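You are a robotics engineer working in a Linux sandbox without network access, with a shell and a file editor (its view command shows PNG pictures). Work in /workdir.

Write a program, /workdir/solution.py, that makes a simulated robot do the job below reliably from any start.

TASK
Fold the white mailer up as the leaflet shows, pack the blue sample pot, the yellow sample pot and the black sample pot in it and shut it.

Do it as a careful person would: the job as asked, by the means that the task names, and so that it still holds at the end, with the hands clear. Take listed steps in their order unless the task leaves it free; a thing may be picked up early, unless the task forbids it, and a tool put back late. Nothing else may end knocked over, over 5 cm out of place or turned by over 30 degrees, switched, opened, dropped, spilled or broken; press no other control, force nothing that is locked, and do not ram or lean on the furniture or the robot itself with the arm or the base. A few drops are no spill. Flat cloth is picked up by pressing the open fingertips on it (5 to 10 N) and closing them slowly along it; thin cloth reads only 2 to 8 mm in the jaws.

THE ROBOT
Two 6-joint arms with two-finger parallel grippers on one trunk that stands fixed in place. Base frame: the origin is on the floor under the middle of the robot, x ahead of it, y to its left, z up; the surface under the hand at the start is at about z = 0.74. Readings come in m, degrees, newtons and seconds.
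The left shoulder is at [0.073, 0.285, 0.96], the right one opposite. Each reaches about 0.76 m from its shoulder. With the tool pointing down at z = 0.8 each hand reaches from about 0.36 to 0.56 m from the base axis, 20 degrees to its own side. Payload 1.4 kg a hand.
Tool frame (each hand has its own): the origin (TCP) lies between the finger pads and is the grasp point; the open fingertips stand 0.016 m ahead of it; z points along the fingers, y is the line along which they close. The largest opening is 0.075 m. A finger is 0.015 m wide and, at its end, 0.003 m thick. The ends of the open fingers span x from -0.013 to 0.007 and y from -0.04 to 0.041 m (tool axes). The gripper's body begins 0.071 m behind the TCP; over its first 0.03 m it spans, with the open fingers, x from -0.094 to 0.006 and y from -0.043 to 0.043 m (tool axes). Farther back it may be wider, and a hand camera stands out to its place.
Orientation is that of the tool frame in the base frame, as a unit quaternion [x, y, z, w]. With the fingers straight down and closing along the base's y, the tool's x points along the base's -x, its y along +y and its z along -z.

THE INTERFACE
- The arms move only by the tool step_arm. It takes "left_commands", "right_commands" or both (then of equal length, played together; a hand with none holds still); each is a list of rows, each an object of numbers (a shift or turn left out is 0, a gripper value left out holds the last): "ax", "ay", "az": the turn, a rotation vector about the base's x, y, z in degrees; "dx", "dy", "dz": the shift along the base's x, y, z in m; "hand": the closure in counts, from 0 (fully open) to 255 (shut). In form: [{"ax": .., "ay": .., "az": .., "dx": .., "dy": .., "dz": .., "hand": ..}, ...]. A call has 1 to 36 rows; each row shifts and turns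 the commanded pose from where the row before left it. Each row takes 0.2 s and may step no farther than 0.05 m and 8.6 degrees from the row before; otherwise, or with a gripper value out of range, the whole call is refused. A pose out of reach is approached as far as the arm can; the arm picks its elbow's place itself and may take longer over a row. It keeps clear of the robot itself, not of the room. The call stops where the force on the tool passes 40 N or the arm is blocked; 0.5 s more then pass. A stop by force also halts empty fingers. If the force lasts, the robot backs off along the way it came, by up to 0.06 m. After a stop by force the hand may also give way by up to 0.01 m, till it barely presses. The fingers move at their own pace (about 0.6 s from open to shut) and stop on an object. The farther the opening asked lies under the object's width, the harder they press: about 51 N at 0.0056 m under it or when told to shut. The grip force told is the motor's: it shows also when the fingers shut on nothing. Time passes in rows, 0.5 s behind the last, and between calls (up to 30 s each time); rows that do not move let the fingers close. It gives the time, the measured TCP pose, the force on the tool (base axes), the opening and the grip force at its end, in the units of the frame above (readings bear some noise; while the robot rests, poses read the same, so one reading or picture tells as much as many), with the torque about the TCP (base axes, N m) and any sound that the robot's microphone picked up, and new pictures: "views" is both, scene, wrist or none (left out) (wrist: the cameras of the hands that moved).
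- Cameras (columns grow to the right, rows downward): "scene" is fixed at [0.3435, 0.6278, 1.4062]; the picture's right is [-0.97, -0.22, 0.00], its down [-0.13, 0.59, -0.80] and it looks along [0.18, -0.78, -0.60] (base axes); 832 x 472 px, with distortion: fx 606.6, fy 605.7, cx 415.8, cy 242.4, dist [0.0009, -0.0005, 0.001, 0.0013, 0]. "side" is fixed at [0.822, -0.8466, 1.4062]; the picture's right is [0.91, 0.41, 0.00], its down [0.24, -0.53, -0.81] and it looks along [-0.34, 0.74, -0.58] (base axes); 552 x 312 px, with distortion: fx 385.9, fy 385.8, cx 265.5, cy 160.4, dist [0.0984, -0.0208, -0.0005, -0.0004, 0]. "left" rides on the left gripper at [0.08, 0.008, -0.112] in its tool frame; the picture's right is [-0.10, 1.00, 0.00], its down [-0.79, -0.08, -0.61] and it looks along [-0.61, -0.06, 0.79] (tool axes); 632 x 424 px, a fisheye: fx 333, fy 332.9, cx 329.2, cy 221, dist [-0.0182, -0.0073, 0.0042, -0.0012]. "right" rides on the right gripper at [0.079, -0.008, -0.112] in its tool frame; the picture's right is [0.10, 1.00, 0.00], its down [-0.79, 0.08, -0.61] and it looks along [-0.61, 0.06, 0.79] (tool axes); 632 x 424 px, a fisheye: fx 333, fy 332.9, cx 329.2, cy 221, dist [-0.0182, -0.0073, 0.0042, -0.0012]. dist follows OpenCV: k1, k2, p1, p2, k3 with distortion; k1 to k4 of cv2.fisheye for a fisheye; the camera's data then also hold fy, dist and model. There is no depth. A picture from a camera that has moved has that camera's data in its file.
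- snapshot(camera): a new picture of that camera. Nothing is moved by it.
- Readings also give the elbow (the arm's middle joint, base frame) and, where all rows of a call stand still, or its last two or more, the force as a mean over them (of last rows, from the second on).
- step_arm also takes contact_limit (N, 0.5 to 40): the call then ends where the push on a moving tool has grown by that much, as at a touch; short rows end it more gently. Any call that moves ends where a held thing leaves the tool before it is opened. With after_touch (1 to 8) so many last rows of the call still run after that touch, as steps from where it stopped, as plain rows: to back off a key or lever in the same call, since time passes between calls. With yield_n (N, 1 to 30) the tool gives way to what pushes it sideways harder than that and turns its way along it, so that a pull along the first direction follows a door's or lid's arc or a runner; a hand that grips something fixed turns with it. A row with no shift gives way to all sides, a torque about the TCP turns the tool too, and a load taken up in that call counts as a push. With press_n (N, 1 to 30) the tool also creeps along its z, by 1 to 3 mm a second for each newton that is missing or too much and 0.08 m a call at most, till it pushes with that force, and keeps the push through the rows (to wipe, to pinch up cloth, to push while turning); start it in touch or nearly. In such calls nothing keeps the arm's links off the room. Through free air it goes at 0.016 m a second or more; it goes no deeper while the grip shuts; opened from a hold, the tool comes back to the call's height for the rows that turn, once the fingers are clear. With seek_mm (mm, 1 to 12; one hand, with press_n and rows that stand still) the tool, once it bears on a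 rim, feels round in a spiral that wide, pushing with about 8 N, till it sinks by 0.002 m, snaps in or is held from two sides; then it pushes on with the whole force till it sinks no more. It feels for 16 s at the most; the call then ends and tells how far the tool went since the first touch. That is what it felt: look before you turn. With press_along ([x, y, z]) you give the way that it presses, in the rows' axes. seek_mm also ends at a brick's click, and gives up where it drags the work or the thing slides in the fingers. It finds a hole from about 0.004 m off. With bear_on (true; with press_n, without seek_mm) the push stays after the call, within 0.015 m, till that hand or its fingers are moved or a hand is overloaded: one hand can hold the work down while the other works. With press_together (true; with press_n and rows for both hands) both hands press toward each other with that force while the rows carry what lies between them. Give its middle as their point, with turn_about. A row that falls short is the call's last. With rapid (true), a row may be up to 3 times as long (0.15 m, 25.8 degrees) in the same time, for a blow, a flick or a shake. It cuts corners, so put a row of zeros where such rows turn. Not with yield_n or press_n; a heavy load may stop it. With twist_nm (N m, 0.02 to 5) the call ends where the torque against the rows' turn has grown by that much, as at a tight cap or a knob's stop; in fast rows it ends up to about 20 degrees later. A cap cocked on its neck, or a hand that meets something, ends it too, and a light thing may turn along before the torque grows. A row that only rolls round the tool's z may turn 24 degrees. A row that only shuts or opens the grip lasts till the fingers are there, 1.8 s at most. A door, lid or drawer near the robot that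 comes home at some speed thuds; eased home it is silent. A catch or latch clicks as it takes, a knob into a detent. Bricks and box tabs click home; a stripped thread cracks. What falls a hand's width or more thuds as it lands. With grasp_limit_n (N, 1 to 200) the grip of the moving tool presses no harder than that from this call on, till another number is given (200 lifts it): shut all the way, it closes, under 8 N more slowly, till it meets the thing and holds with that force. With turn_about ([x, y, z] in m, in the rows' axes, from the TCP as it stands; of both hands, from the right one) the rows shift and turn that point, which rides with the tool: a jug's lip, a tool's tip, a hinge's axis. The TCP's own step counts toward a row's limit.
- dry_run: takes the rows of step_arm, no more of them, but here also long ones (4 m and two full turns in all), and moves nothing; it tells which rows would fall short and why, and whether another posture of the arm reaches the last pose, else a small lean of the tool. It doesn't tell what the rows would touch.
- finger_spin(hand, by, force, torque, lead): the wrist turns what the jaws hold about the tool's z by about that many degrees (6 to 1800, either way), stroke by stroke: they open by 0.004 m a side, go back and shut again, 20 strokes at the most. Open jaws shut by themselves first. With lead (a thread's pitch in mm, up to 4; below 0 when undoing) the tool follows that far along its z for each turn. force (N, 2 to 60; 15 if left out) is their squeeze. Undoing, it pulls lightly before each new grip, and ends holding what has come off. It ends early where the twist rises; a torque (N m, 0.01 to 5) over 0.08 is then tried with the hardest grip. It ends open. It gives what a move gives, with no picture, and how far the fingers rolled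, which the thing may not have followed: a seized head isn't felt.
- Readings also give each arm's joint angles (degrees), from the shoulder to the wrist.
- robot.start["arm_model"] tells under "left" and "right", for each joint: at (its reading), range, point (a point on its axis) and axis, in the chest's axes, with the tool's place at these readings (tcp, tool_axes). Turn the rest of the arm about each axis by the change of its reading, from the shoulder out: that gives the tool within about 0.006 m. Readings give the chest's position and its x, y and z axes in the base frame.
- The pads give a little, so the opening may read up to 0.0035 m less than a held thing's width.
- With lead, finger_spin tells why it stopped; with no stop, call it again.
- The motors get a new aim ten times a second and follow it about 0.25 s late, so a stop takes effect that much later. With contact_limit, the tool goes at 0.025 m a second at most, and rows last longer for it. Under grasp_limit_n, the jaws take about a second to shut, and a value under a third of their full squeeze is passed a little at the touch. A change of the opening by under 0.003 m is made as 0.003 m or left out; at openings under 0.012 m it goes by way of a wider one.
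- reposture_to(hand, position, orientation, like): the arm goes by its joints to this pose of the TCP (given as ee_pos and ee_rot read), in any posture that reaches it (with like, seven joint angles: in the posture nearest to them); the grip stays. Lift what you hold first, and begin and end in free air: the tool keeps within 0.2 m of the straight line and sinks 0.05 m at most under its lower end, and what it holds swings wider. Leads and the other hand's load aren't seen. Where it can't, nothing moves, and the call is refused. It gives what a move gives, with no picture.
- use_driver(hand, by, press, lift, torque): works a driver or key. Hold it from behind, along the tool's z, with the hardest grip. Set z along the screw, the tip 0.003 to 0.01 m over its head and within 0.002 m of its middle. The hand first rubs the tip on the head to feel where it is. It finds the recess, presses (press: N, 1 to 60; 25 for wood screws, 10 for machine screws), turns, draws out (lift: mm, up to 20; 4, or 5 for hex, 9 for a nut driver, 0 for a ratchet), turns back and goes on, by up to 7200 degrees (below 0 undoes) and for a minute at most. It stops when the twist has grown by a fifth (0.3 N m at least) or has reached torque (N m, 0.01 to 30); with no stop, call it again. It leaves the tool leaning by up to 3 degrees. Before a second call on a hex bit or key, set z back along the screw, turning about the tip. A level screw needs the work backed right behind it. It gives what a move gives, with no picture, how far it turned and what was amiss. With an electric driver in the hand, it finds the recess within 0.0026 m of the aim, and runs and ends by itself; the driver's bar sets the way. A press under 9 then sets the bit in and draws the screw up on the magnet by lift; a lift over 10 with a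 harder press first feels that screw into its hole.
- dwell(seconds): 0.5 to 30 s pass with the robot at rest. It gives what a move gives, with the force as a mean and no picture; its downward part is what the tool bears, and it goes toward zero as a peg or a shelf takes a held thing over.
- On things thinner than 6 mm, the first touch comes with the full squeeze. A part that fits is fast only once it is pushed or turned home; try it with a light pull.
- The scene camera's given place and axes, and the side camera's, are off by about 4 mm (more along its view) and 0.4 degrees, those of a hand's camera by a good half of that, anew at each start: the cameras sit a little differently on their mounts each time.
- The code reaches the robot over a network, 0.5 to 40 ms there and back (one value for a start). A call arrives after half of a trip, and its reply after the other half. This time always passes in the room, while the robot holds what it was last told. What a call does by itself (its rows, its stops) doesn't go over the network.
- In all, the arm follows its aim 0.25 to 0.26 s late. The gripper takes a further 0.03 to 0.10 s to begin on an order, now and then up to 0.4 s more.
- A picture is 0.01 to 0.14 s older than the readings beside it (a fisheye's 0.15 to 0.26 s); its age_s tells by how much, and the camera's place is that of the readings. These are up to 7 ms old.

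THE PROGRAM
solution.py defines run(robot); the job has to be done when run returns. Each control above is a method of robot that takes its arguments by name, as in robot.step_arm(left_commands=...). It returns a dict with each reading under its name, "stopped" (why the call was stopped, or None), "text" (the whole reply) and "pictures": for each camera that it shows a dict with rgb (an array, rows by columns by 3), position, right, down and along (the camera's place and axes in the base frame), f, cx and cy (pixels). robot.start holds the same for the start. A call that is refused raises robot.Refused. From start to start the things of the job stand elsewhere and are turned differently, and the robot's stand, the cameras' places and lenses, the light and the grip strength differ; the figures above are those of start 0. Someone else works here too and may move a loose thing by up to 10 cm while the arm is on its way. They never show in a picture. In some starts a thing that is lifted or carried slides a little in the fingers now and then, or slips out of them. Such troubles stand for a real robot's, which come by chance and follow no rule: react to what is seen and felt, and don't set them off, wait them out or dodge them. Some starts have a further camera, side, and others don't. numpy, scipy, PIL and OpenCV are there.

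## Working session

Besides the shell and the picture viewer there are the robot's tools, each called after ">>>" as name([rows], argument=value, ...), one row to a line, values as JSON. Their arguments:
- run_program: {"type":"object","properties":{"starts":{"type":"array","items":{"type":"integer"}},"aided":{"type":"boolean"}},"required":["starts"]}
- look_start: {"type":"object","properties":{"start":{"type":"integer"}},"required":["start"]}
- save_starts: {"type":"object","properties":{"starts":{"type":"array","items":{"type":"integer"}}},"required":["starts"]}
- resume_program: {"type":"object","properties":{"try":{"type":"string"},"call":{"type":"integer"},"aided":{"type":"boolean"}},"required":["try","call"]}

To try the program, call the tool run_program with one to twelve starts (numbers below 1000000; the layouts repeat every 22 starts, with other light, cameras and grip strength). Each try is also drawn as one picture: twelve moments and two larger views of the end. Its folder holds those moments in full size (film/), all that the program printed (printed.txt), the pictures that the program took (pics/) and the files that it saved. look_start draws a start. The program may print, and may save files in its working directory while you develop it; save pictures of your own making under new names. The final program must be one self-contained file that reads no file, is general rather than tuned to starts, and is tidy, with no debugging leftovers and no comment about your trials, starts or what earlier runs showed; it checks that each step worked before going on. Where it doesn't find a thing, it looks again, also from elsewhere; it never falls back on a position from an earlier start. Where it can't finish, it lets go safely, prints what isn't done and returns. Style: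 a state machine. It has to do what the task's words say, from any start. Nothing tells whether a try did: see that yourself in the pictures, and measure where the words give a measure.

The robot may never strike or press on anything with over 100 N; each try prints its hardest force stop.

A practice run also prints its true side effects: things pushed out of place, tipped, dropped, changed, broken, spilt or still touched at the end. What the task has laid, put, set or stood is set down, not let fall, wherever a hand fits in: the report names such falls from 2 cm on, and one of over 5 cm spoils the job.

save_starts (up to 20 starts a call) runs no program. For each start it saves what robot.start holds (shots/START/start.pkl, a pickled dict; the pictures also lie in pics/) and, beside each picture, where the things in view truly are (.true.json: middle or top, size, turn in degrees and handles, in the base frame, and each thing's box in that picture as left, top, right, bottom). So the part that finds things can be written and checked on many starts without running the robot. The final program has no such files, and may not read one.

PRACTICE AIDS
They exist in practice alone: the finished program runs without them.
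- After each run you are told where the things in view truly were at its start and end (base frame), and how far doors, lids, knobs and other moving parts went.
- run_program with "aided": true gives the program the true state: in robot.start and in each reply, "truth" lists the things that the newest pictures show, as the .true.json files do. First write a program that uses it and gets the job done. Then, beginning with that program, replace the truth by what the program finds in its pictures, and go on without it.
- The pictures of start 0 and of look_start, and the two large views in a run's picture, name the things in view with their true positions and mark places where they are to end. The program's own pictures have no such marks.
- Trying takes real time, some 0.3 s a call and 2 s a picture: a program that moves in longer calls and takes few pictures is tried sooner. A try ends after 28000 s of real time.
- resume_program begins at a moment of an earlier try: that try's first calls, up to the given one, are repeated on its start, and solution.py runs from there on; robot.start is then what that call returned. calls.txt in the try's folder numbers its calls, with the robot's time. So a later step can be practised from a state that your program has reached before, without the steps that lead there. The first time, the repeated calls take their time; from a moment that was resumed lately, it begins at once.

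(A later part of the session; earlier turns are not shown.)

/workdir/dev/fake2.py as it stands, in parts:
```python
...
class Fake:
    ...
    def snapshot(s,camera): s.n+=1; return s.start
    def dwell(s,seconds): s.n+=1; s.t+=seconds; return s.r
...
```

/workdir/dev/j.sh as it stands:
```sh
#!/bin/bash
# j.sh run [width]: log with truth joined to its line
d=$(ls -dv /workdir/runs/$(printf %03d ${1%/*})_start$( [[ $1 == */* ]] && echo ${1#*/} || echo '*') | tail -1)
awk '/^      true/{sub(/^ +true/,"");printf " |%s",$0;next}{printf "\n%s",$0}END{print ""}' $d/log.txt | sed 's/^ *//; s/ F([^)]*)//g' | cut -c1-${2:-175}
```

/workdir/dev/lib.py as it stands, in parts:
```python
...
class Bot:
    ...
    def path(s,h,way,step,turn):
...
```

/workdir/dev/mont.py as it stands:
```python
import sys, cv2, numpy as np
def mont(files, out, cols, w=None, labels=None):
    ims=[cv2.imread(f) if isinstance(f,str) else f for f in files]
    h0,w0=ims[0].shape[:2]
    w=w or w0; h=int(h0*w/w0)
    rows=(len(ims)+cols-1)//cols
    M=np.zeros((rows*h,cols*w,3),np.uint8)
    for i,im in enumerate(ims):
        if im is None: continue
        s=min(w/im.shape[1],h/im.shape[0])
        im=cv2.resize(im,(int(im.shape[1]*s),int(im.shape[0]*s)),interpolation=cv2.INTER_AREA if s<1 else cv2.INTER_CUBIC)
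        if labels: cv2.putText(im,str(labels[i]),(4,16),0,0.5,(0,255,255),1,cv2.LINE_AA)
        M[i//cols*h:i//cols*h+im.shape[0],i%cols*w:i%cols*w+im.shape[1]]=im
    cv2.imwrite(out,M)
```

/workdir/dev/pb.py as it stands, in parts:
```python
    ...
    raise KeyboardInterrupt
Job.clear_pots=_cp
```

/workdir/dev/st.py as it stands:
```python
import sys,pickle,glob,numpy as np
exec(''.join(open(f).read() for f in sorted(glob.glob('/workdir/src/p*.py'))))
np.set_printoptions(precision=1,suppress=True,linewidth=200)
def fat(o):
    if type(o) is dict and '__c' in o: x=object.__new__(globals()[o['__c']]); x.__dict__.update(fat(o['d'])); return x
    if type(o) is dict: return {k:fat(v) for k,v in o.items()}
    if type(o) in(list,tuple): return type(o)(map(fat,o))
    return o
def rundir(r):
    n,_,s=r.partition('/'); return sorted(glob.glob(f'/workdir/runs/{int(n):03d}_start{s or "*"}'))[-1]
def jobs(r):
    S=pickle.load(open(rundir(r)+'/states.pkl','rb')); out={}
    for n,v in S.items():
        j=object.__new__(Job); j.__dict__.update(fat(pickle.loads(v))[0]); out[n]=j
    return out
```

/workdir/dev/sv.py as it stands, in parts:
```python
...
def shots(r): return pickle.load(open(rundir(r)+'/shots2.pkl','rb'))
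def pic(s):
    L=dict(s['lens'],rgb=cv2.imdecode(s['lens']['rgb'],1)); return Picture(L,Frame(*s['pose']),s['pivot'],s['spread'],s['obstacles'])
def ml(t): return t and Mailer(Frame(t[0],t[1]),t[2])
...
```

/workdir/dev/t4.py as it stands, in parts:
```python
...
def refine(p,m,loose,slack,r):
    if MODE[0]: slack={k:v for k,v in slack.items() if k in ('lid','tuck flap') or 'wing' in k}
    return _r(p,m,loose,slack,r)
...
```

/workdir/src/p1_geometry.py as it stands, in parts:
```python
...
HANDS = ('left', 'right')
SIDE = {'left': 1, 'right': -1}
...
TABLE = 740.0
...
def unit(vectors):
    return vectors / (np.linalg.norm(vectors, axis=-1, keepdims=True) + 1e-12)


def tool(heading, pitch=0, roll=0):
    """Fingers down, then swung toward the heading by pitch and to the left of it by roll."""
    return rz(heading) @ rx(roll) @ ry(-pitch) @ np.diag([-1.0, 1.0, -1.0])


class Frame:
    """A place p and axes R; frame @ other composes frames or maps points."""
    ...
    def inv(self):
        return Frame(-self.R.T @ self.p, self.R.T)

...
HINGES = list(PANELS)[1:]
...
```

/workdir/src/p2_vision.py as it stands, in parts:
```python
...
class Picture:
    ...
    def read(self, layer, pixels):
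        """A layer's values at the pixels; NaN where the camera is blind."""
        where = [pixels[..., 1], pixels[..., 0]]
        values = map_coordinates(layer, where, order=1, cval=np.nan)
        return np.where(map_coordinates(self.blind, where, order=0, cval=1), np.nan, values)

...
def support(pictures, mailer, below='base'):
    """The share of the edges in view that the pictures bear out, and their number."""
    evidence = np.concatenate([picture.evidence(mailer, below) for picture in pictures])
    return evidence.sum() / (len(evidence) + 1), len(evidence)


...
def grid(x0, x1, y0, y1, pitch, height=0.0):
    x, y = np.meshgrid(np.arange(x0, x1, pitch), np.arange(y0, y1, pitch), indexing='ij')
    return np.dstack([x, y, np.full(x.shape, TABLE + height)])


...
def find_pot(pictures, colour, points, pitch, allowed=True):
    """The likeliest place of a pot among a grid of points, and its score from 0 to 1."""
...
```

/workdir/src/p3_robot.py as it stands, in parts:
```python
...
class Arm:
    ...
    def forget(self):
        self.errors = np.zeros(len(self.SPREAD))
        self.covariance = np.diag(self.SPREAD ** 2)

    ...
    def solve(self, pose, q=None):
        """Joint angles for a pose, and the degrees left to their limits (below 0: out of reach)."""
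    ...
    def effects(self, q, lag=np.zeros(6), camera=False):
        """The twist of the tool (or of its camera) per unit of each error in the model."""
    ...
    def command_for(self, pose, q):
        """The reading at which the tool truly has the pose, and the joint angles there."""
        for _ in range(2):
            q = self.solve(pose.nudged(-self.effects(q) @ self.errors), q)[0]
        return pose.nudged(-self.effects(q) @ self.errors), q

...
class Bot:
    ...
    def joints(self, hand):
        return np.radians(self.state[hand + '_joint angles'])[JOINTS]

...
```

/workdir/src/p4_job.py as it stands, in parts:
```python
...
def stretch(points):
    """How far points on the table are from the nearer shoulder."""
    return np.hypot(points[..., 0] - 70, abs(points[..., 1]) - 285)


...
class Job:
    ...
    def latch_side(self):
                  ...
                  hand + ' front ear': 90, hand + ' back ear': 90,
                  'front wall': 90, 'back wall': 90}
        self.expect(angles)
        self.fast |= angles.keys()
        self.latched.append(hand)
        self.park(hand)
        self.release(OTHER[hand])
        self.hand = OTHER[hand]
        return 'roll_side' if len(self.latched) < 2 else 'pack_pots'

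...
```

```bash
cd /workdir; cat > dev/t.py <<'E'
import sys; sys.path.insert(0,'/workdir/dev')
from sv import *
S=shots('92/53')
for s in S:
    if s['cam']=='right' and 84<s['n']<165:
        p=pic(s); m=ml(s['model'])
        pts=grid(440,720,-400,-130,1.5,24)
        y=find_pot([p],'yellow',pts,1.5); b=find_pot([p],'black',grid(440,720,-500,-250,1.5,24),1.5)
        sup0=support([p],m)
        p.spread=np.diag([15]*3+[0.1]*3)**2
        mm,tw,_=refine([p],m,[0.01]*3+[1e-4]*3,dict.fromkeys(HINGES,0.3),(60,45,30,30,20,12,8,5,3,2,2))
        print(s['n'],p.believed.p,'age',s['lens'].get('age_s'),'yellow',y[0],round(y[1],2),'black',b[0],'sup0 %.2f'%sup0[0],'tw',tw[0]*[1,1,1,57,57,57],'%.2f %d'%support([p],mm))
E
python3 dev/t.py
```

```text
89 [ 274.3 -172.3 1041.8] age 0.251 yellow [ 572.8 -259.4] 0.81 black [ 516.2 -406. ] sup0 0.99 tw [-0.5 -0.6  2.1  0.2  0.3  0. ] 0.99 168
93 [ 276.4 -323.  1009.1] age 0.225 yellow [ 573.5 -259.9] 0.76 black [ 537.4 -376.6] sup0 0.98 tw [-2.9  0.   2.3 -0.1  0.   0. ] 0.98 165
96 [ 439.  -272.1  913.6] age 0.251 yellow [ 522.7 -262. ] 0.35 black [ 494.8 -358.2] sup0 0.01 tw [19.2 -2.  33.3  0.1 -5.8 -0.4] 0.99 124
98 [ 390.5 -275.5  922.9] age 0.247 yellow [ 606.4 -255.6] 0.65 black [ 565.7 -382.4] sup0 0.04 tw [-14.6  -2.1  -9.6  -0.3   1.4  -0.2] 0.99 153
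100 [ 461.4 -269.2  907.3] age 0.23 yellow [ 559.2 -259.1] 0.82 black [ 527.4 -368.6] sup0 0.18 tw [ 2.1 -0.9 10.8 -0.  -2.1 -0.2] 0.99 74
102 [ 427.3 -272.2  916.2] age 0.235 yellow [ 578.3 -258.6] 0.94 black [ 542.7 -375.8] sup0 0.52 tw [-5.9 -1.1  0.9 -0.2  0.  -0. ] 0.99 136
115 [ 272.9 -171.1 1041.7] age 0.242 yellow [ 601.4 -262.3] 0.7 black [ 543.9 -254.1] sup0 0.05 tw [-7.8 -1.7 -4.5  0.1  1.9 -0. ] 0.99 163
119 [ 278.4 -325.9 1014.9] age 0.226 yellow [ 572.5 -261.3] 0.75 black [ 536.5 -377.6] sup0 0.97 tw [-2.5  1.   3.  -0.1  0.1  0.1] 0.99 157
122 [ 439.8 -275.2  919.2] age 0.249 yellow [ 524.5 -262.8] 0.38 black [ 496.5 -360.5] sup0 0.01 tw [18.1 -1.7 31.9  0.  -5.7 -0.3] 0.98 121
124 [ 395.  -277.4  927.9] age 0.244 yellow [ 607.5 -255.8] 0.66 black [ 564.8 -382.1] sup0 0.04 tw [-14.4  -1.8 -11.3  -0.2   1.5  -0.1] 0.99 149
126 [ 464.1 -273.9  907.2] age 0.234 yellow [ 560.6 -260.6] 0.83 black [ 528.1 -370.2] sup0 0.17 tw [ 1.4  0.5 10.6 -0.2 -1.8 -0.1] 0.99 71
128 [ 429.7 -274.4  921.3] age 0.229 yellow [ 581.6 -257.6] 0.95 black [ 545.4 -377. ] sup0 0.28 tw [-6.1 -1.9 -1.5 -0.1  0.2 -0.1] 0.99 134
149 [ 277.2 -170.2 1048.4] age 0.225 yellow [ 572.5 -259.1] 0.82 black [ 538.2 -376.8] sup0 0.99 tw [-0.5 -0.3  2.6  0.1  0.3 -0. ] 0.99 170
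153 [ 281.3 -324.2 1015.7] age 0.223 yellow [ 573.6 -258.9] 0.79 black [ 537.9 -375.8] sup0 0.99 tw [-3.   0.3  1.9 -0.3 -0.  -0.2] 0.99 164
156 [ 441.7 -276.3  915.7] age 0.228 yellow [ 520.1 -263.8] 0.32 black [ 491.  -359.5] sup0 0.02 tw [22.9 -1.1 36.   0.  -6.1 -0.4] 0.99 104
158 [ 391.3 -278.6  927.4] age 0.234 yellow [ 592.9 -257.5] 0.87 black [ 554.9 -379.9] sup0 0.08 tw [-10.9  -1.   -5.9  -0.3   0.3  -0. ] 0.99 151
160 [ 456.3 -275.1  912.1] age 0.223 yellow [ 539.5 -262.2] 0.56 black [ 509.1 -365.1] sup0 0.03 tw [12.   0.6 21.1 -0.1 -4.5 -0.2] 0.99 76
162 [ 410.9 -277.4  921. ] age 0.238 yellow [ 599.9 -257. ] 0.79 black [ 560.5 -382. ] sup0 0.05 tw [-13.5  -1.   -8.   -0.4   1.2  -0.1] 0.99 146
```

```bash
cd /workdir; cat > solution.py <<'E'
import numpy as np, time
def run(robot):
    f=open('log.txt','w')
    r=robot.start; print(r['text'],file=f)
    for i in range(40):
        p=robot.snapshot(camera='right')['pictures']['right']
        print(i,np.round(np.array(p['position'])*1000,1),round(np.degrees(np.arctan2(p['along'][0],-p['along'][2])),2),p['age_s'],file=f,flush=True)
    print(robot.dwell(seconds=0.5)['text'],file=f)
E
```

```text
(no output)
```

>>> resume_program(try="092_start53", call=95, aided=false)

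```text
start 53: the program ran to its end; ended at 137 s after 41 calls; force stops 0; side effects: none; picture: runs/095_start53/film.png
truly, at the start (base frame, m): white mailer middle [0.367, -0.077, 0.741], turned -57.0 degrees; blue sample pot middle [0.37, 0.309, 0.752], turned -81.0 degrees; white mailer inside top [0.37, -0.074, 0.743], turned -57.0 degrees; yellow sample pot middle [0.583, -0.261, 0.752], turned -25.0 degrees; black sample pot middle [0.548, -0.378, 0.752], turned 2.0 degrees; white mailer left wall top middle [0.279, 0.057, 0.741], turned to 0.0 degrees (shut 90.0, open 0.0); white mailer left outer wall middle [0.298, 0.028, 0.741], turned to 0.0 degrees (shut 90.0, open 0.0); white mailer left inner wall middle [0.26, 0.086, 0.741], turned to 0.0 degrees (shut 90.0, open 0.0); white mailer left front ear middle [0.226, -0.029, 0.741], turned to -0.0 degrees (shut 90.0, open 0.0); white mailer left back ear middle [0.379, 0.072, 0.741], turned to 0.0 degrees (shut 90.0, open 0.0); white mailer front wall middle [0.29, -0.128, 0.741], turned to 0.0 degrees (shut 90.0, open 0.0); white mailer right front ear middle [0.355, -0.225, 0.741], turned to -0.0 degrees (shut 90.0, open 0.0); white mailer back wall middle [0.445, -0.025, 0.741], turned to -0.0 degrees (shut 90.0, open 0.0); white mailer left lid wing middle [0.464, 0.113, 0.741], turned to 0.0 degrees (shut 90.0, open 0.0); white mailer right outer wall middle [0.436, -0.181, 0.741], turned to 0.0 degrees (shut 90.0, open 0.0); white mailer right wall top middle [0.455, -0.21, 0.741], turned to 0.0 degrees (shut 90.0, open 0.0)
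truly, at the end (base frame, m): white mailer middle [0.367, -0.077, 0.741], turned -57.0 degrees; blue sample pot middle [0.589, 0.397, 0.752], turned -74.0 degrees; white mailer inside top [0.37, -0.074, 0.743], turned -57.0 degrees; yellow sample pot middle [0.583, -0.261, 0.752], turned -25.0 degrees; black sample pot middle [0.548, -0.378, 0.752], turned 2.0 degrees; white mailer right inner wall middle [0.474, -0.239, 0.741], turned to 0.0 degrees (shut 90.0, open 0.0); white mailer right wall top middle [0.455, -0.21, 0.741], turned to 0.0 degrees (shut 90.0, open 0.0); white mailer right outer wall middle [0.436, -0.181, 0.741], turned to 0.0 degrees (shut 90.0, open 0.0); white mailer right back ear middle [0.508, -0.124, 0.741], turned to 0.0 degrees (shut 90.0, open 0.0); white mailer right front ear middle [0.355, -0.225, 0.741], turned to -0.0 degrees (shut 90.0, open 0.0); white mailer right lid wing middle [0.58, -0.063, 0.741], turned to 0.0 degrees (shut 90.0, open 0.0); white mailer back wall middle [0.445, -0.025, 0.741], turned to -0.0 degrees (shut 90.0, open 0.0); white mailer front wall middle [0.29, -0.128, 0.741], turned to 0.0 degrees (shut 90.0, open 0.0); white mailer lid middle [0.521, 0.025, 0.741], turned to -0.0 degrees (shut 90.0, open 0.0); white mailer left lid wing middle [0.464, 0.113, 0.741], turned to 0.0 degrees (shut 90.0, open 0.0); white mailer left back ear middle [0.379, 0.072, 0.741], turned to 0.0 degrees (shut 90.0, open 0.0)
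truly, parts that move: white mailer left wall top turns from 90 (shut) to 0 (open) degrees: 0 at the start, 0 to 0 on the way, 0 at the end; white mailer left outer wall turns from 90 (shut) to 0 (open) degrees: 0 at the start, 0 to 0 on the way, 0 at the end; white mailer left inner wall turns from 90 (shut) to 0 (open) degrees: 0 at the start, 0 to 0 on the way, 0 at the end; white mailer left front ear turns from 90 (shut) to 0 (open) degrees: -0 at the start, -0 to -0 on the way, -0 at the end; white mailer left back ear turns from 90 (shut) to 0 (open) degrees: 0 at the start, 0 to 0 on the way, 0 at the end; white mailer front wall turns from 90 (shut) to 0 (open) degrees: 0 at the start, 0 to 0 on the way, 0 at the end; white mailer right front ear turns from 90 (shut) to 0 (open) degrees: -0 at the start, -0 to -0 on the way, -0 at the end; white mailer back wall turns from 90 (shut) to 0 (open) degrees: -0 at the start, -0 to -0 on the way, -0 at the end
```

>>> resume_program(try="092_start53", call=112, aided=false)

```text
start 53: the program ran to its end; ended at 156 s after 41 calls; force stops 0; side effects: none; picture: runs/096_start53/film.png
truly, at the start (base frame, m): white mailer middle [0.367, -0.077, 0.741], turned -57.0 degrees; blue sample pot middle [0.37, 0.309, 0.752], turned -81.0 degrees; white mailer inside top [0.37, -0.074, 0.743], turned -57.0 degrees; yellow sample pot middle [0.583, -0.261, 0.752], turned -25.0 degrees; black sample pot middle [0.548, -0.378, 0.752], turned 2.0 degrees; white mailer left wall top middle [0.279, 0.057, 0.741], turned to 0.0 degrees (shut 90.0, open 0.0); white mailer left outer wall middle [0.298, 0.028, 0.741], turned to 0.0 degrees (shut 90.0, open 0.0); white mailer left inner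 wall middle [0.26, 0.086, 0.741], turned to 0.0 degrees (shut 90.0, open 0.0); white mailer left front ear middle [0.226, -0.029, 0.741], turned to -0.0 degrees (shut 90.0, open 0.0); white mailer left back ear middle [0.379, 0.072, 0.741], turned to 0.0 degrees (shut 90.0, open 0.0); white mailer front wall middle [0.29, -0.128, 0.741], turned to 0.0 degrees (shut 90.0, open 0.0); white mailer right front ear middle [0.355, -0.225, 0.741], turned to -0.0 degrees (shut 90.0, open 0.0); white mailer back wall middle [0.445, -0.025, 0.741], turned to -0.0 degrees (shut 90.0, open 0.0); white mailer left lid wing middle [0.464, 0.113, 0.741], turned to 0.0 degrees (shut 90.0, open 0.0); white mailer right outer wall middle [0.436, -0.181, 0.741], turned to 0.0 degrees (shut 90.0, open 0.0); white mailer right wall top middle [0.455, -0.21, 0.741], turned to 0.0 degrees (shut 90.0, open 0.0)
truly, at the end (base frame, m): white mailer middle [0.367, -0.077, 0.741], turned -57.0 degrees; blue sample pot middle [0.589, 0.397, 0.752], turned -74.0 degrees; white mailer inside top [0.37, -0.074, 0.743], turned -57.0 degrees; yellow sample pot middle [0.583, -0.261, 0.752], turned -25.0 degrees; black sample pot middle [0.548, -0.378, 0.752], turned 2.0 degrees; white mailer right front ear middle [0.355, -0.225, 0.741], turned to -0.0 degrees (shut 90.0, open 0.0); white mailer right inner wall middle [0.474, -0.239, 0.741], turned to 0.0 degrees (shut 90.0, open 0.0); white mailer right wall top middle [0.455, -0.21, 0.741], turned to 0.0 degrees (shut 90.0, open 0.0); white mailer right outer wall middle [0.436, -0.181, 0.741], turned to 0.0 degrees (shut 90.0, open 0.0); white mailer front wall middle [0.29, -0.128, 0.741], turned to 0.0 degrees (shut 90.0, open 0.0); white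 mailer left lid wing middle [0.464, 0.113, 0.741], turned to 0.0 degrees (shut 90.0, open 0.0); white mailer left inner wall middle [0.26, 0.086, 0.741], turned to 0.0 degrees (shut 90.0, open 0.0); white mailer left back ear middle [0.379, 0.072, 0.741], turned to 0.0 degrees (shut 90.0, open 0.0); white mailer left wall top middle [0.279, 0.057, 0.741], turned to 0.0 degrees (shut 90.0, open 0.0); white mailer left outer wall middle [0.298, 0.028, 0.741], turned to 0.0 degrees (shut 90.0, open 0.0); white mailer right back ear middle [0.508, -0.124, 0.741], turned to 0.0 degrees (shut 90.0, open 0.0)
truly, parts that move: white mailer left wall top turns from 90 (shut) to 0 (open) degrees: 0 at the start, 0 to 0 on the way, 0 at the end; white mailer left outer wall turns from 90 (shut) to 0 (open) degrees: 0 at the start, 0 to 0 on the way, 0 at the end; white mailer left inner wall turns from 90 (shut) to 0 (open) degrees: 0 at the start, 0 to 0 on the way, 0 at the end; white mailer left front ear turns from 90 (shut) to 0 (open) degrees: -0 at the start, -0 to -0 on the way, -0 at the end; white mailer left back ear turns from 90 (shut) to 0 (open) degrees: 0 at the start, 0 to 0 on the way, 0 at the end; white mailer front wall turns from 90 (shut) to 0 (open) degrees: 0 at the start, 0 to 0 on the way, 0 at the end; white mailer right front ear turns from 90 (shut) to 0 (open) degrees: -0 at the start, -0 to -0 on the way, -0 at the end; white mailer back wall turns from 90 (shut) to 0 (open) degrees: -0 at the start, -0 to -0 on the way, -0 at the end
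```

```bash
cd /workdir; for r in 095 096; do grep -v '^left\|^chest' runs/${r}_start53/log.txt | cut -c1-400 | awk 'NR<24 || NR%3==0'; done
```

```text
time_s: 134.1
right_ee_pos: [0.5512, -0.2674, 0.8202]
right_ee_rot: [-0.027, 0.998, 0.017, 0.052]
right_ft_force: [9.4, 0.4, 0.9]
right_torque: [-0.03, 0.12, 0.0]
right_gripper_width: 0.0746
right_finger_force: 0.0
right_joint angles: [3.2, 64.9, 0.0, 40.7, 68.4, 88.2, 0.2]
right_elbow: [0.319, -0.2859, 1.072]
right joints allow a turn about the tool's z of: [120.0, -120.0]
0 [ 461.7 -283.5  922. ] 43.25 0.231
1 [ 461.2 -283.6  920.4] 42.94 0.248
2 [ 461.  -283.6  920.5] 42.87 0.221
3 [ 460.6 -283.7  920.8] 42.77 0.238
4 [ 460.4 -283.7  920.9] 42.69 0.245
5 [ 460.3 -283.8  921.1] 42.64 0.228
6 [ 460.3 -283.7  921.3] 42.58 0.235
7 [ 460.7 -284.3  921.3] 42.73 0.218
8 [ 461.2 -284.5  921.4] 42.85 0.225
9 [ 461.9 -284.5  922.2] 43.05 0.242
10 [ 462.4 -283.9  922.4] 43.23 0.249
11 [ 463.1 -283.7  922.1] 43.51 0.232
12 [ 463.2 -283.6  921.2] 43.57 0.239
13 [ 462.7 -283.8  920.4] 43.47 0.222
16 [ 462.4 -283.9  919.7] 43.24 0.219
19 [ 462.7 -283.9  919.8] 43.38 0.226
22 [ 462.8 -283.7  919.9] 43.49 0.223
25 [ 462.7 -283.7  919.8] 43.47 0.23
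28 [ 462.8 -283.7  919.8] 43.49 0.227
31 [ 462.  -283.7  918.9] 43.22 0.233
34 [ 461.5 -283.6  918.6] 43.06 0.23
37 [ 461.5 -283.6  918.6] 43.05 0.237
time_s: 136.9
right_ft_force: [11.7, 0.0, -0.7]
right_gripper_width: 0.0746
right_elbow: [0.32, -0.286, 1.0701]
time_s: 152.9
right_ee_pos: [0.3183, -0.3517, 0.9653]
right_ee_rot: [0.0, 0.996, 0.029, 0.086]
right_ft_force: [-2.1, 0.6, -1.4]
right_torque: [-0.01, 0.03, 0.01]
right_gripper_width: 0.0746
right_finger_force: 0.0
right_joint angles: [-12.7, -0.6, 0.0, 107.6, 64.2, 84.6, -12.2]
right_elbow: [0.077, -0.3039, 1.224]
right joints allow a turn about the tool's z of: [140.0, -110.0]
stops so far: 3
stopped in row 4 (right hand): the arm was blocked; the commanded pose is now the measured one
0 [ 221.  -365.5 1061.2] 47.4 0.228
1 [ 220.3 -365.5 1060.7] 47.22 0.245
2 [ 220.1 -365.5 1060.5] 47.14 0.251
3 [ 220.  -365.5 1060.5] 47.13 0.235
4 [ 220.1 -365.5 1060.6] 47.17 0.242
5 [ 220.3 -365.5 1060.7] 47.22 0.225
6 [ 220.4 -365.5 1060.8] 47.25 0.232
7 [ 220.4 -365.5 1060.8] 47.28 0.248
8 [ 220.4 -365.6 1060.8] 47.29 0.222
9 [ 220.5 -365.6 1060.8] 47.3 0.239
10 [ 220.5 -365.6 1060.8] 47.3 0.245
11 [ 220.4 -365.6 1060.8] 47.29 0.229
14 [ 220.4 -365.5 1060.7] 47.27 0.226
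17 [ 220.5 -365.6 1060.7] 47.31 0.232
20 [ 220.4 -365.5 1060.6] 47.29 0.229
23 [ 220.4 -365.6 1060.6] 47.31 0.236
26 [ 220.5 -365.6 1060.6] 47.31 0.223
29 [ 220.4 -365.5 1060.6] 47.3 0.22
32 [ 220.5 -365.6 1060.6] 47.33 0.25
35 [ 220.4 -365.5 1060.5] 47.31 0.224
38 [ 220.5 -365.6 1060.5] 47.32 0.221
right_ee_pos: [0.3189, -0.3519, 0.9657]
right_mean force: [-2.99, 0.9, -2.98]
right_finger_force: 0.1
stops so far: 3
```

```bash
cd /workdir; ls runs/095_start53/pics | head -8; ls runs/095_start53/pics | wc -l; cat > dev/t.py <<'E'
import cv2,numpy as np,glob
for r in ('095','096'):
  F=sorted(glob.glob(f'/workdir/runs/{r}_start53/pics/*right.png'))
  for f in F[:12]+F[-1:]:
    im=cv2.imread(f).astype(float); b,g,rr=im[...,0],im[...,1],im[...,2]
    m=(rr>1.8*b)&(g>1.4*b)&(rr>100); ys,xs=np.nonzero(m); print(f[-13:],round(xs.mean(),1),round(ys.mean(),1),len(xs))
E
python3 dev/t.py
```

```text
117_right.json
117_right.png
118_right.json
118_right.png
119_right.json
119_right.png
120_right.json
120_right.png
80
117_right.png 330.1 95.8 1658
118_right.png 330.4 93.9 1824
119_right.png 330.2 94.3 1784
120_right.png 330.3 94.4 1769
121_right.png 330.3 94.7 1742
122_right.png 330.9 93.7 1931
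123_right.png 330.2 96.0 1819
124_right.png 330.6 98.8 1846
125_right.png 329.7 102.7 1633
126_right.png 329.6 101.8 1837
127_right.png 329.4 104.3 1759
128_right.png 329.7 105.3 1886
156_right.png 324.5 177.5 1963
137_right.png 351.7 329.1 249
138_right.png 352.9 327.3 341
139_right.png 353.1 327.0 344
140_right.png 353.1 326.8 348
141_right.png 352.8 327.0 334
142_right.png 352.0 327.9 281
143_right.png 353.2 326.5 342
144_right.png 352.8 326.3 303
145_right.png 354.0 323.1 345
146_right.png 354.9 320.7 372
147_right.png 354.3 320.8 288
148_right.png 355.1 316.5 326
177_right.png 366.8 261.2 378
```

```bash
cd /workdir; cat > dev/t.py <<'E'
import cv2,numpy as np,glob
for r in ('095','096'):
  F=sorted(glob.glob(f'/workdir/runs/{r}_start53/pics/*right.png')); o=[]
  for f in F:
    im=cv2.imread(f).astype(float); b,g,rr=im[...,0],im[...,1],im[...,2]
    m=(rr>1.8*b)&(g>1.4*b)&(rr>100); ys,xs=np.nonzero(m); o.append(round(ys.mean()))
  print(o)
E
python3 dev/t.py; tail -45 runs/095_start53/calls.txt | awk '{printf "%s ",$2}'; echo; cat runs/095_start53/pics/156_right.json | tr -d ' \n'; echo; cat runs/095_start53/pics/117_right.json | tr -d ' \n'; python3 - <<'E'
import sys; sys.path.insert(0,'/workdir/dev')
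from mont import mont
import cv2
F=[f'/workdir/runs/095_start53/pics/{n}_right.png' for n in (117,135,145,156)]
mont([cv2.imread(f) for f in F],'/workdir/dev/m1.png',2,500,[f[-13:] for f in F])
E
```

```text
[96, 94, 94, 94, 95, 94, 96, 99, 103, 102, 104, 105, 104, 107, 106, 105, 108, 109, 114, 122, 125, 127, 131, 133, 136, 141, 142, 147, 149, 151, 156, 159, 162, 165, 168, 170, 176, 178, 178, 178]
[329, 327, 327, 327, 327, 328, 326, 326, 323, 321, 321, 316, 315, 311, 310, 309, 308, 305, 303, 300, 299, 298, 294, 292, 290, 287, 286, 285, 283, 281, 280, 277, 276, 273, 272, 268, 267, 266, 263, 261]
130.4 130.4 130.5 134.1 134.1 134.2 134.2 134.3 134.3 134.4 134.4 134.5 134.5 134.6 134.6 134.6 134.7 134.7 134.8 134.8 134.9 134.9 134.9 135.0 135.0 135.1 135.1 135.2 135.2 135.3 135.3 135.4 135.4 135.4 135.5 135.5 135.6 135.6 135.7 135.7 135.8 135.8 135.8 135.9 136.9 
{"position":[0.4615,-0.2836,0.9186],"right":[-0.1518,0.9882,0.0199],"down":[0.7193,0.0967,0.6879],"along":[0.6778,0.1188,-0.7255],"f":333.0,"cx":329.2,"cy":221.0,"fy":332.9,"dist":[-0.0182,-0.0073,0.0042,-0.0012],"model":"fisheye","age_s":0.227}
{"position":[0.4617,-0.2835,0.922],"right":[-0.1522,0.9882,0.0195],"down":[0.717,0.0969,0.6903],"along":[0.6803,0.1191,-0.7233],"f":333.0,"cx":329.2,"cy":221.0,"fy":332.9,"dist":[-0.0182,-0.0073,0.0042,-0.0012],"model":"fisheye","age_s":0.231}
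```

View /workdir/dev/m1.png

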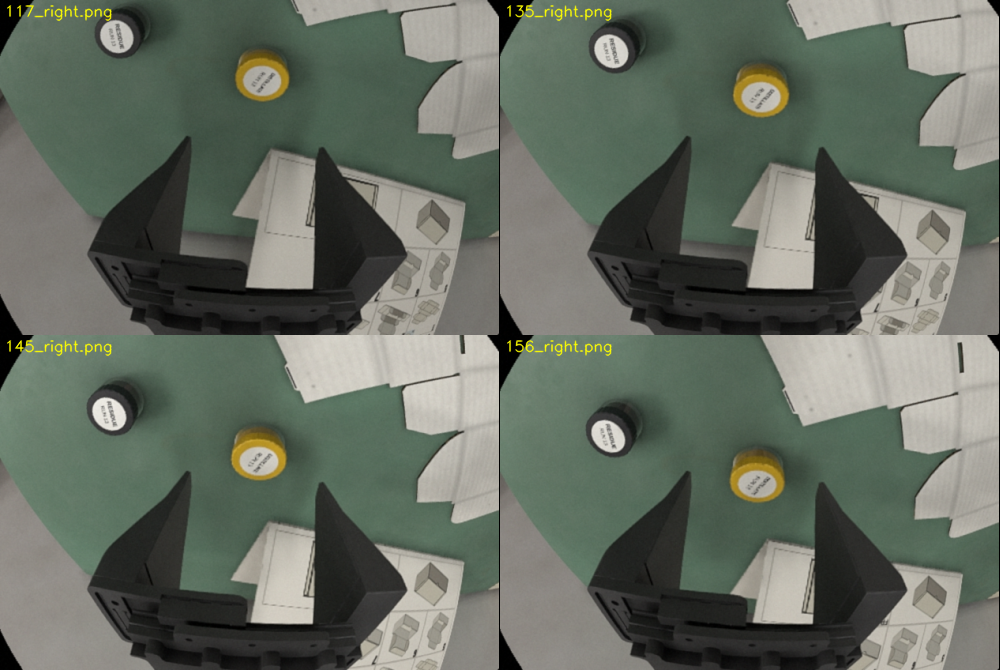

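```bash
cd /workdir; cat > dev/t.py <<'E'
exec(open('/workdir/dev/st.py').read())
import sys; sys.path.insert(0,'/workdir/dev')
import sv
out=[]
for d in sorted(glob.glob('/workdir/runs/08[56]_start*')+glob.glob('/workdir/runs/092_start*')):
    r=d.split('/')[-1].replace('_start','/')
    try: S=sv.shots(r); J=jobs(r)
    except Exception as e: continue
    j=J[max(J)]; G=next((s['gauge'] for s in S[::-1] if s.get('gauge')),None)
    if G is None: continue
    G=Frame(*G)
    for s in S:
        if s['cam'] in HANDS and s['state'] in('clear_pots','pack_pots') and s['pivot'][2]<TABLE+110:
            a=j.bot.arms[s['cam']]; L=s['lens']
            cam=Frame(1000*np.array(L['position']),np.transpose([L['right'],L['down'],L['along']]))
            st=j.bot.state; 
            m=-SIDE[s['cam']]
            Rc=Rotation.from_matrix(np.transpose([[.1*m,1,0],[-.79,.08*m,-.61],[-.61,.06*m,.79]])).as_matrix()
            rd=cam@Frame((79.5,-8*m,-112),Rc).inv(); rd=Frame(rd.p,Rotation.from_matrix(rd.R).as_matrix())
            q=np.degrees(a.solve(rd)[0])
            k,c=min(s['pots'].items(),key=lambda kc:np.linalg.norm(np.array(kc[1][:2])*1000-s['pivot'][:2]))
            t=(G@(np.array(c)*1000))[:2]
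            f,sc=find_pot([sv.pic(s)],k.split()[0],grid(*t[0]+[-80,80],*t[1]+[-80,80],2,24),2)
            u=unit(t-[70,285*SIDE[s['cam']]]); off=np.degrees(np.linalg.norm((a.effects(np.radians(q))@a.errors)[3:]))
            out.append((round(q[2]),r,s['n'],s['cam'][0],round((f-t)@u,1),round(off,1),round(stretch(t))))
out.sort()
for o in out[:60]: print(*o)
E=np.array([(o[0],o[4]) for o in out])
for lo in range(20,130,10):
    e=E[(E[:,0]>=lo)&(E[:,0]<lo+10),1]
    if len(e): print(lo,len(e),e.mean().round(1),e.std().round(1),abs(e).max())
E
python3 dev/t.py
```

```text
40 086/12 93 r 1.7 3.0 566
47 086/12 125 r 8.9 3.1 655
48 092/46 147 r 2.6 1.3 556
51 092/51 126 r 6.9 2.5 592
52 085/5 76 l 7.1 5.0 545
53 086/20 120 r 2.3 1.3 587
54 085/2 162 r 0.1 1.2 548
55 085/5 87 r 2.5 4.5 534
57 085/9 87 r -4.1 7.4 516
59 086/17 143 r 2.5 5.1 533
60 086/14 172 r -0.6 3.1 517
60 092/52 119 r -1.1 2.6 596
62 092/45 96 r 0.2 2.1 518
62 092/49 108 r 0.7 4.5 541
62 092/61 147 r 8.8 5.6 511
63 085/1 76 r -2.1 2.2 517
64 086/1 96 r -1.9 2.2 518
67 086/15 408 r -2.1 0.4 530
68 086/20 93 r 1.8 1.4 497
68 092/50 442 r -3.3 1.1 541
69 086/21 394 r -0.3 3.9 527
69 092/45 379 r -5.3 2.0 529
71 086/15 396 r 1.2 0.5 624
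71 092/61 149 r 1.5 5.5 505
72 085/2 88 l 1.2 2.1 486
72 092/46 120 l 2.6 2.2 492
72 092/48 396 r 0.1 2.5 527
73 086/1 391 r -5.3 2.0 530
74 092/52 431 r -2.0 2.6 525
76 086/17 432 r -0.2 4.9 517
76 092/44 377 r -3.3 3.6 528
77 086/13 414 r 0.7 2.7 514
77 092/51 97 r 3.7 2.5 450
77 092/61 151 r 1.8 5.4 505
78 092/49 412 r 2.7 4.1 527
80 086/16 352 r -1.5 2.0 517
80 086/18 392 r -5.9 2.8 505
80 092/62 413 r -5.9 2.9 513
81 092/51 418 r 5.7 2.8 463
84 086/18 380 r -5.7 2.8 505
86 092/47 111 r 2.9 2.4 449
87 086/10 397 r 3.5 6.3 499
87 092/62 401 r -3.0 2.9 513
88 086/12 420 r 0.9 3.3 465
89 085/5 98 r -1.1 4.4 457
91 085/3 150 r 0.8 2.5 449
91 092/46 498 r 6.0 1.8 473
92 085/3 505 r 1.0 2.0 471
92 086/14 508 r -2.0 3.1 462
92 086/19 391 r -0.8 1.6 461
93 086/20 419 r 0.6 1.6 457
93 092/48 96 r 0.5 2.5 443
93 092/51 406 r 8.3 2.7 525
94 085/4 87 r 0.5 2.5 446
94 086/12 408 r 2.0 3.2 465
94 086/15 111 r -1.8 0.4 436
94 092/47 392 r 4.0 1.9 463
97 092/46 93 r 1.7 1.5 426
98 085/2 111 r 0.0 1.4 417
99 086/18 368 l -4.2 3.0 525
40 3 4.4 3.2 8.9
50 7 2.5 3.6 7.1
60 12 -0.4 3.3 8.8
70 13 0.4 2.4 5.3
80 10 -1.0 4.0 5.9
90 15 1.1 3.0 8.3
100 45 -0.9 3.2 8.9
110 22 -0.1 3.3 7.8
120 11 -2.1 3.1 9.8
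```

```bash
cd /workdir; cat > dev/t.py <<'E'
exec(open('/workdir/dev/st.py').read())
j=jobs('92/53')[86]
a=j.bot.arms['right']
for name in ('err','ideal'):
  if name=='ideal': a.forget()
  print(name); print('   ',*['%4d'%p for p in range(9,58,6)])
  for s in range(460,680,20):
    row=[]
    for p in range(9,58,6):
        t=way(WORLD,(70+s,-285,18),tool(0,p),lever=GRASP); c,q=a.command_for(t.pose,j.bot.joints('right')); q,mg=a.solve(c,q); row.append('%4.0f'%np.degrees(q[2]) if mg>0 else '   -')
    print(s,*row)
E
python3 dev/t.py; grep -h "pots far" runs/08[56]*/log.txt runs/092*/log.txt | grep -o '[a-z]*([0-9]* -\?[0-9]*)' | grep -v err | tr -d 'a-z()' | awk '{y=$2<0?-$2:$2; s=sqrt(($1-70)^2+(y-285)^2); if(s>560) print int(s),$1,$2}' | sort -n | uniq | tail -12 | tr '\n' ';'
```

```text
err
       9   15   21   27   33   39   45   51   57
460   50   65   78   88   97  104  111  117  122
480   31   54   69   80   90   98  105  111  116
500    -   39   58   71   82   91   99  105  111
520    -    -   44   61   74   84   92   99  104
540    -    -    -   49   64   76   85   92   98
560    -    -    -   29   53   66   77   85   91
580    -    -    -    -   36   55   67   77   84
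600    -    -    -    -    -   40   57   68   76
620    -    -    -    -    -    -   42   57   66
640    -    -    -    -    -    -    -   42   55
660    -    -    -    -    -    -    -    -   40
ideal
       9   15   21   27   33   39   45   51   57
460   71   82   92  101  109  116  122  127  131
480   61   74   85   94  102  110  116  122  126
500   49   65   77   87   96  104  110  116  121
520   29   53   68   79   89   97  104  110  115
540    -   37   57   71   81   90   98  104  109
560    -    -   43   60   73   83   91   98  103
580    -    -    -   48   63   75   84   91   97
600    -    -    -   25   51   65   75   84   90
620    -    -    -    -   33   54   66   75   83
640    -    -    -    -    -   37   55   66   74
660    -    -    -    -    -    -   40   55   65
581 642 -392;582 642 -393;583 653 -261;585 644 -398;587 655 -232;588 649 -393;594 664 -260;595 665 -260;605 674 -239;616 642 -515;654 712 -156;774 844 262;
```

```bash
cd /workdir; dev/j.sh 92/61 190 | awk '/== raise_back_wall/{c++} c>=1' | head -75
```

```text
#364 t=598 real=834 == raise_back_wall right
#365 l(-83 152 187) o(-60 28 0.0) e(2 4 -2) w75.0 r(-87 -146 188) o(61 28 0.5) e(-2 1 -2) w75.0
#367 look (382 10 1) moved(2 10 1) sup 0.81 err[-0.1  1.8  0.6] bw -0/-0
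#368 l(-44 353 160) o(-1 15 -0.1) e(1 2 -0) w75.0
#369 r(87 -88 40) o(0 0 0.9) e(-2 1 4) w35.1
#370 r(86 -89 39) o(0 0 0.6) e(-2 0 3) w2.1
#371 r(55 -89 47) o(1 43 0.2) e(5 5 11) w2.1
#372 l(61 94 49) o(0 -3 -0.1) e(3 3 4) w35.1
#373 l(59 93 47) o(0 -3 -0.5) e(1 2 2) w2.1
#374 r(14 -93 99) o(0 35 -0.2) e(-3 -2 -3) w30.0
#375 r(-61 -370 161) o(-1 15 -0.1) e(-3 -1 0) w75.0
#376 l(48 84 31) o(0 43 0.0) e(45 -21 46) w2.1
#376 t=622 real=864 == roll_side right
#377 r(-87 -149 189) o(60 28 0.4) e(-2 -2 -1) w75.0
#379 look (388 13 -8) moved(-4 13 -8) sup 0.75 err[0.8 2.4 0.1] lbe 93/100 row 42/43
#380 r(-24 -179 65) o(0 21 40.4) e(-0 -1 2) w0.0
#381 r(-27 -74 97) o(0 20 29.8) e(-1 -4 -2) w0.0
#382 r(-28 -84 50) o(0 20 0.7) e(4 18 14) w60.3
#383 r(-27 -80 41) o(0 20 0.9) e(3 16 9) w44.4
#384 r(-25 -74 24) o(0 20 2.0) e(4 11 24) w37.5 ! right hand SHORT: row 5 (row 5: the arm would meet the other arm; short by 0.004 m and 0.0 degrees)
#385 anchor right 
#386 r(-24 -77 17) o(0 20 0.9) e(0 10 0) w30.9 ! right hand SHORT: row 3 (row 3: the arm would meet the other arm; short by 0.005 m and 1.0 degrees)
#387 anchor right 
#388 r(-23 -83 18) o(-1 19 0.9) e(1 5 1) w17.4
#388 t=642 real=898 == latch_side right
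#389 r(-23 -83 18) o(-1 19 0.9) e(1 5 1) w17.4 g10
#390 r(-25 -81 18) o(-1 20 1.2) e(24 27 50) w17.4 g8 ! right hand SHORT: row 4 (row 4: the arm would meet the other arm; short by 0.004 m and 1.0 degrees)
#391 anchor right 
#392 r(-25 -82 3) o(-1 14 -0.2) e(25 27 33) w16.5 g10
#393 r(-25 -82 2) o(-1 14 0.1) e(1 1 -4) w16.5 g10 ! right hand SHORT: row 1 (row 1: the arm would meet the other arm; short by 0.011 m and 3.0 degrees)
#394 anchor right 
#395 r(-28 -85 16) o(-1 19 -0.3) e(-3 -1 -11) w13.8 g2 ! stopped in row 3 (right hand): the held thing left the tool; the comma
#396 r(-29 -86 16) o(-1 19 -0.6) e(-4 -2 -11) w13.5 g2 l(35 81 36) o(10 45 -2.1) e(55 -18 51) w2.1 g58 ! left hand SHORT: row 1 (row 1: the arm would meet the other arm; short by 0.024 m and
#396 anchor right refused
#397 r(-28 -88 16) o(-1 19 -0.9) e(-3 -4 -12) w9.6 g10
#397 anchor right refused
#398 r(-29 -88 3) o(-2 13 -1.1) e(21 26 35) w8.7 g36
#398 anchor right refused
#399 r(-27 -87 6) o(-2 18 0.3) e(-2 1 -1) w8.7 g36 ! heard: click, click
#399 anchor right refused
#400 r(-28 -90 6) o(-1 18 -0.5) e(-2 2 -104) w25.8 g0 ! right hand SHORT: row 3 (row 3: the arm would meet the other arm; short by 0.014 m and 0.0 degrees)
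#400 anchor right refused
#401 r(14 -307 140) o(14 21 13.7) e(17 67 -20) w75.0 g2
#402 anchor left 
#403 l(-28 -42 128) o(-16 50 -21.7) e(2 -2 0) w29.7 g0
#403 t=667 real=936 == roll_side left
#404 anchor right 
#405 l(-106 132 187) o(-51 28 -0.1) e(-0 -1 -2) w75.0 r(-63 -162 190) o(68 28 0.0) e(-1 -3 -0) w74.7
#409 l(-131 164 226) o(-52 28 -0.2) e(-0 -0 -4) w75.0 r(-76 -194 229) o(68 28 -0.2) e(1 1 -1) w74.7
#413 l(-156 193 268) o(-52 27 0.0) e(-0 -2 -2) w75.0 r(-92 -232 269) o(68 28 0.0) e(0 1 -1) w74.7
roll_side: the mailer was not found
#417 l(-173 213 318) o(-52 28 1.0) e(0 -1 -2) w75.0
#418 l(-172 213 318) o(-52 28 1.0) e(0 -0 0) w75.0
#419 l(-106 332 163) o(8 15 -0.0) e(2 -2 3) w75.0
#420 r(-103 -257 320) o(68 28 -0.1) e(-1 1 -2) w74.7
#421 r(-104 -256 321) o(69 28 -0.2) e(-1 1 0) w74.7
#422 r(-2 -375 164) o(9 15 -0.1) e(0 3 4) w74.7
#422 t=700 real=985 == roll_side left
#423 l(-108 134 187) o(-51 28 0.0) e(-3 1 -2) w75.0 r(-64 -160 191) o(68 28 0.0) e(-1 -2 1) w74.7
#427 l(-131 164 227) o(-52 27 -0.4) e(-0 -0 -3) w75.0 r(-77 -196 230) o(68 27 -0.0) e(0 -1 -0) w74.7
#431 l(-154 199 267) o(-51 28 -0.4) e(1 2 -3) w75.0 r(-90 -234 268) o(68 27 0.2) e(2 -1 -2) w74.7
roll_side: the mailer was not found
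#435 l(-170 222 317) o(-50 28 0.9) e(1 0 -3) w75.0
#436 l(-170 221 317) o(-51 28 1.0) e(1 -0 0) w75.0
#437 l(-107 333 161) o(8 15 -0.2) e(2 -1 1) w75.0
#438 r(-100 -260 319) o(68 28 -0.5) e(0 0 -3) w74.7
#439 r(-101 -260 318) o(68 27 -0.3) e(-1 0 -1) w74.7
#440 r(-2 -375 163) o(9 15 0.0) e(1 3 3) w74.7
#440 t=735 real=1034 == roll_side left
#441 l(-107 136 190) o(-51 28 -0.0) e(-1 2 -0) w75.0 r(-64 -160 190) o(68 28 -0.2) e(-1 -1 -1) w74.7
#445 l(-132 164 227) o(-52 28 -0.0) e(-1 -0 -2) w75.0 r(-76 -196 228) o(68 28 -0.2) e(1 -0 -1) w74.7
#449 l(-155 198 268) o(-51 28 -0.2) e(0 2 -2) w75.0 r(-92 -233 270) o(68 28 -0.2) e(-0 -0 0) w74.7
roll_side: the mailer was not found
#453 l(-173 219 318) o(-51 28 1.1) e(-0 -1 -2) w75.0
#454 l(-173 218 318) o(-51 28 1.3) e(0 -0 0) w75.0
```

```bash
cd /workdir; ls runs/092_start61/film; grep -l "would meet the other" runs/08[5-9]*/log.txt runs/09*/log.txt; for f in runs/08[56]*/log.txt runs/092*/log.txt; do awk -v f=$f '/== roll_side/{c++; if(c==1){h=$NF; print f, h, prev}} {prev=$0}' $f; done | sed 's/runs.//; s/.log.txt//; s/ F(.*//' | head -40
```

```text
00_0s.png
01_77s.png
02_156s.png
03_220s.png
04_390s.png
05_544s.png
06_706s.png
07_774s.png
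08_815s.png
09_849s.png
10_908s.png
11_946s.png
runs/085_start10/log.txt
runs/092_start61/log.txt
085_start1 right    #316 l(44 83 30) o(0 44 -0.0) e(48 -21 45)
085_start10 left    #347 r(35 -86 27) o(0 43 -0.1) e(44 23 46)
085_start3 left    #431 r(38 -82 29) o(0 43 -0.4) e(44 23 44)
085_start4 left    #298 r(43 -86 29) o(1 43 -0.2) e(42 25 46)
085_start6 right    #306 l(73 79 30) o(-0 43 -0.4) e(42 -28 47)
086_start1 right    #320 l(44 81 29) o(-0 44 0.2) e(48 -24 44)
086_start10 left    #325 r(37 -83 27) o(-0 44 0.2) e(45 20 45)
086_start12 right    #352 l(34 83 27) o(-1 42 0.3) e(38 -23 44)
086_start13 right    #346 l(52 84 27) o(-1 42 0.8) e(43 -22 39)
086_start14 left    #433 r(37 -86 29) o(1 42 -0.2) e(41 22 44)
086_start15 right    #316 l(38 88 29) o(1 43 0.4) e(43 -19 44)
086_start16 right    #284 l(38 83 26) o(0 42 -0.0) e(40 -23 41)
086_start17 right    #356 l(34 83 28) o(1 43 0.1) e(41 -22 43)
086_start18 left    #320 r(36 -82 29) o(-0 43 -0.2) e(40 23 45)
086_start19 right    #319 l(39 83 28) o(0 43 0.1) e(42 -22 45)
086_start20 right    #343 l(39 87 28) o(0 42 0.6) e(43 -20 40)
086_start21 right    #326 l(48 83 27) o(-1 42 0.2) e(41 -21 41)
092_start44 right    #305 l(40 83 30) o(0 43 0.0) e(44 -22 47)
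092_start45 right    #311 l(41 78 30) o(-1 43 0.1) e(42 -25 45)
092_start46 right    #426 l(39 88 31) o(1 42 0.4) e(44 -21 44)
092_start47 left    #324 r(37 -83 29) o(0 43 -0.5) e(42 20 44)
092_start48 left    #324 r(30 -84 28) o(-0 43 -0.4) e(42 22 44)
092_start49 left    #344 r(33 -85 27) o(-0 41 -0.3) e(39 20 44)
092_start50 right    #374 l(63 79 28) o(-0 42 -0.1) e(39 -27 46)
092_start51 left    #350 r(43 -85 34) o(1 43 -0.7) e(47 20 46)
092_start52 right    #359 l(36 84 28) o(1 43 0.5) e(44 -19 41)
092_start61 right    #376 l(48 84 31) o(0 43 0.0) e(45 -21 46)
092_start62 left    #345 r(41 -86 30) o(-1 43 -0.0) e(44 21 46)
```

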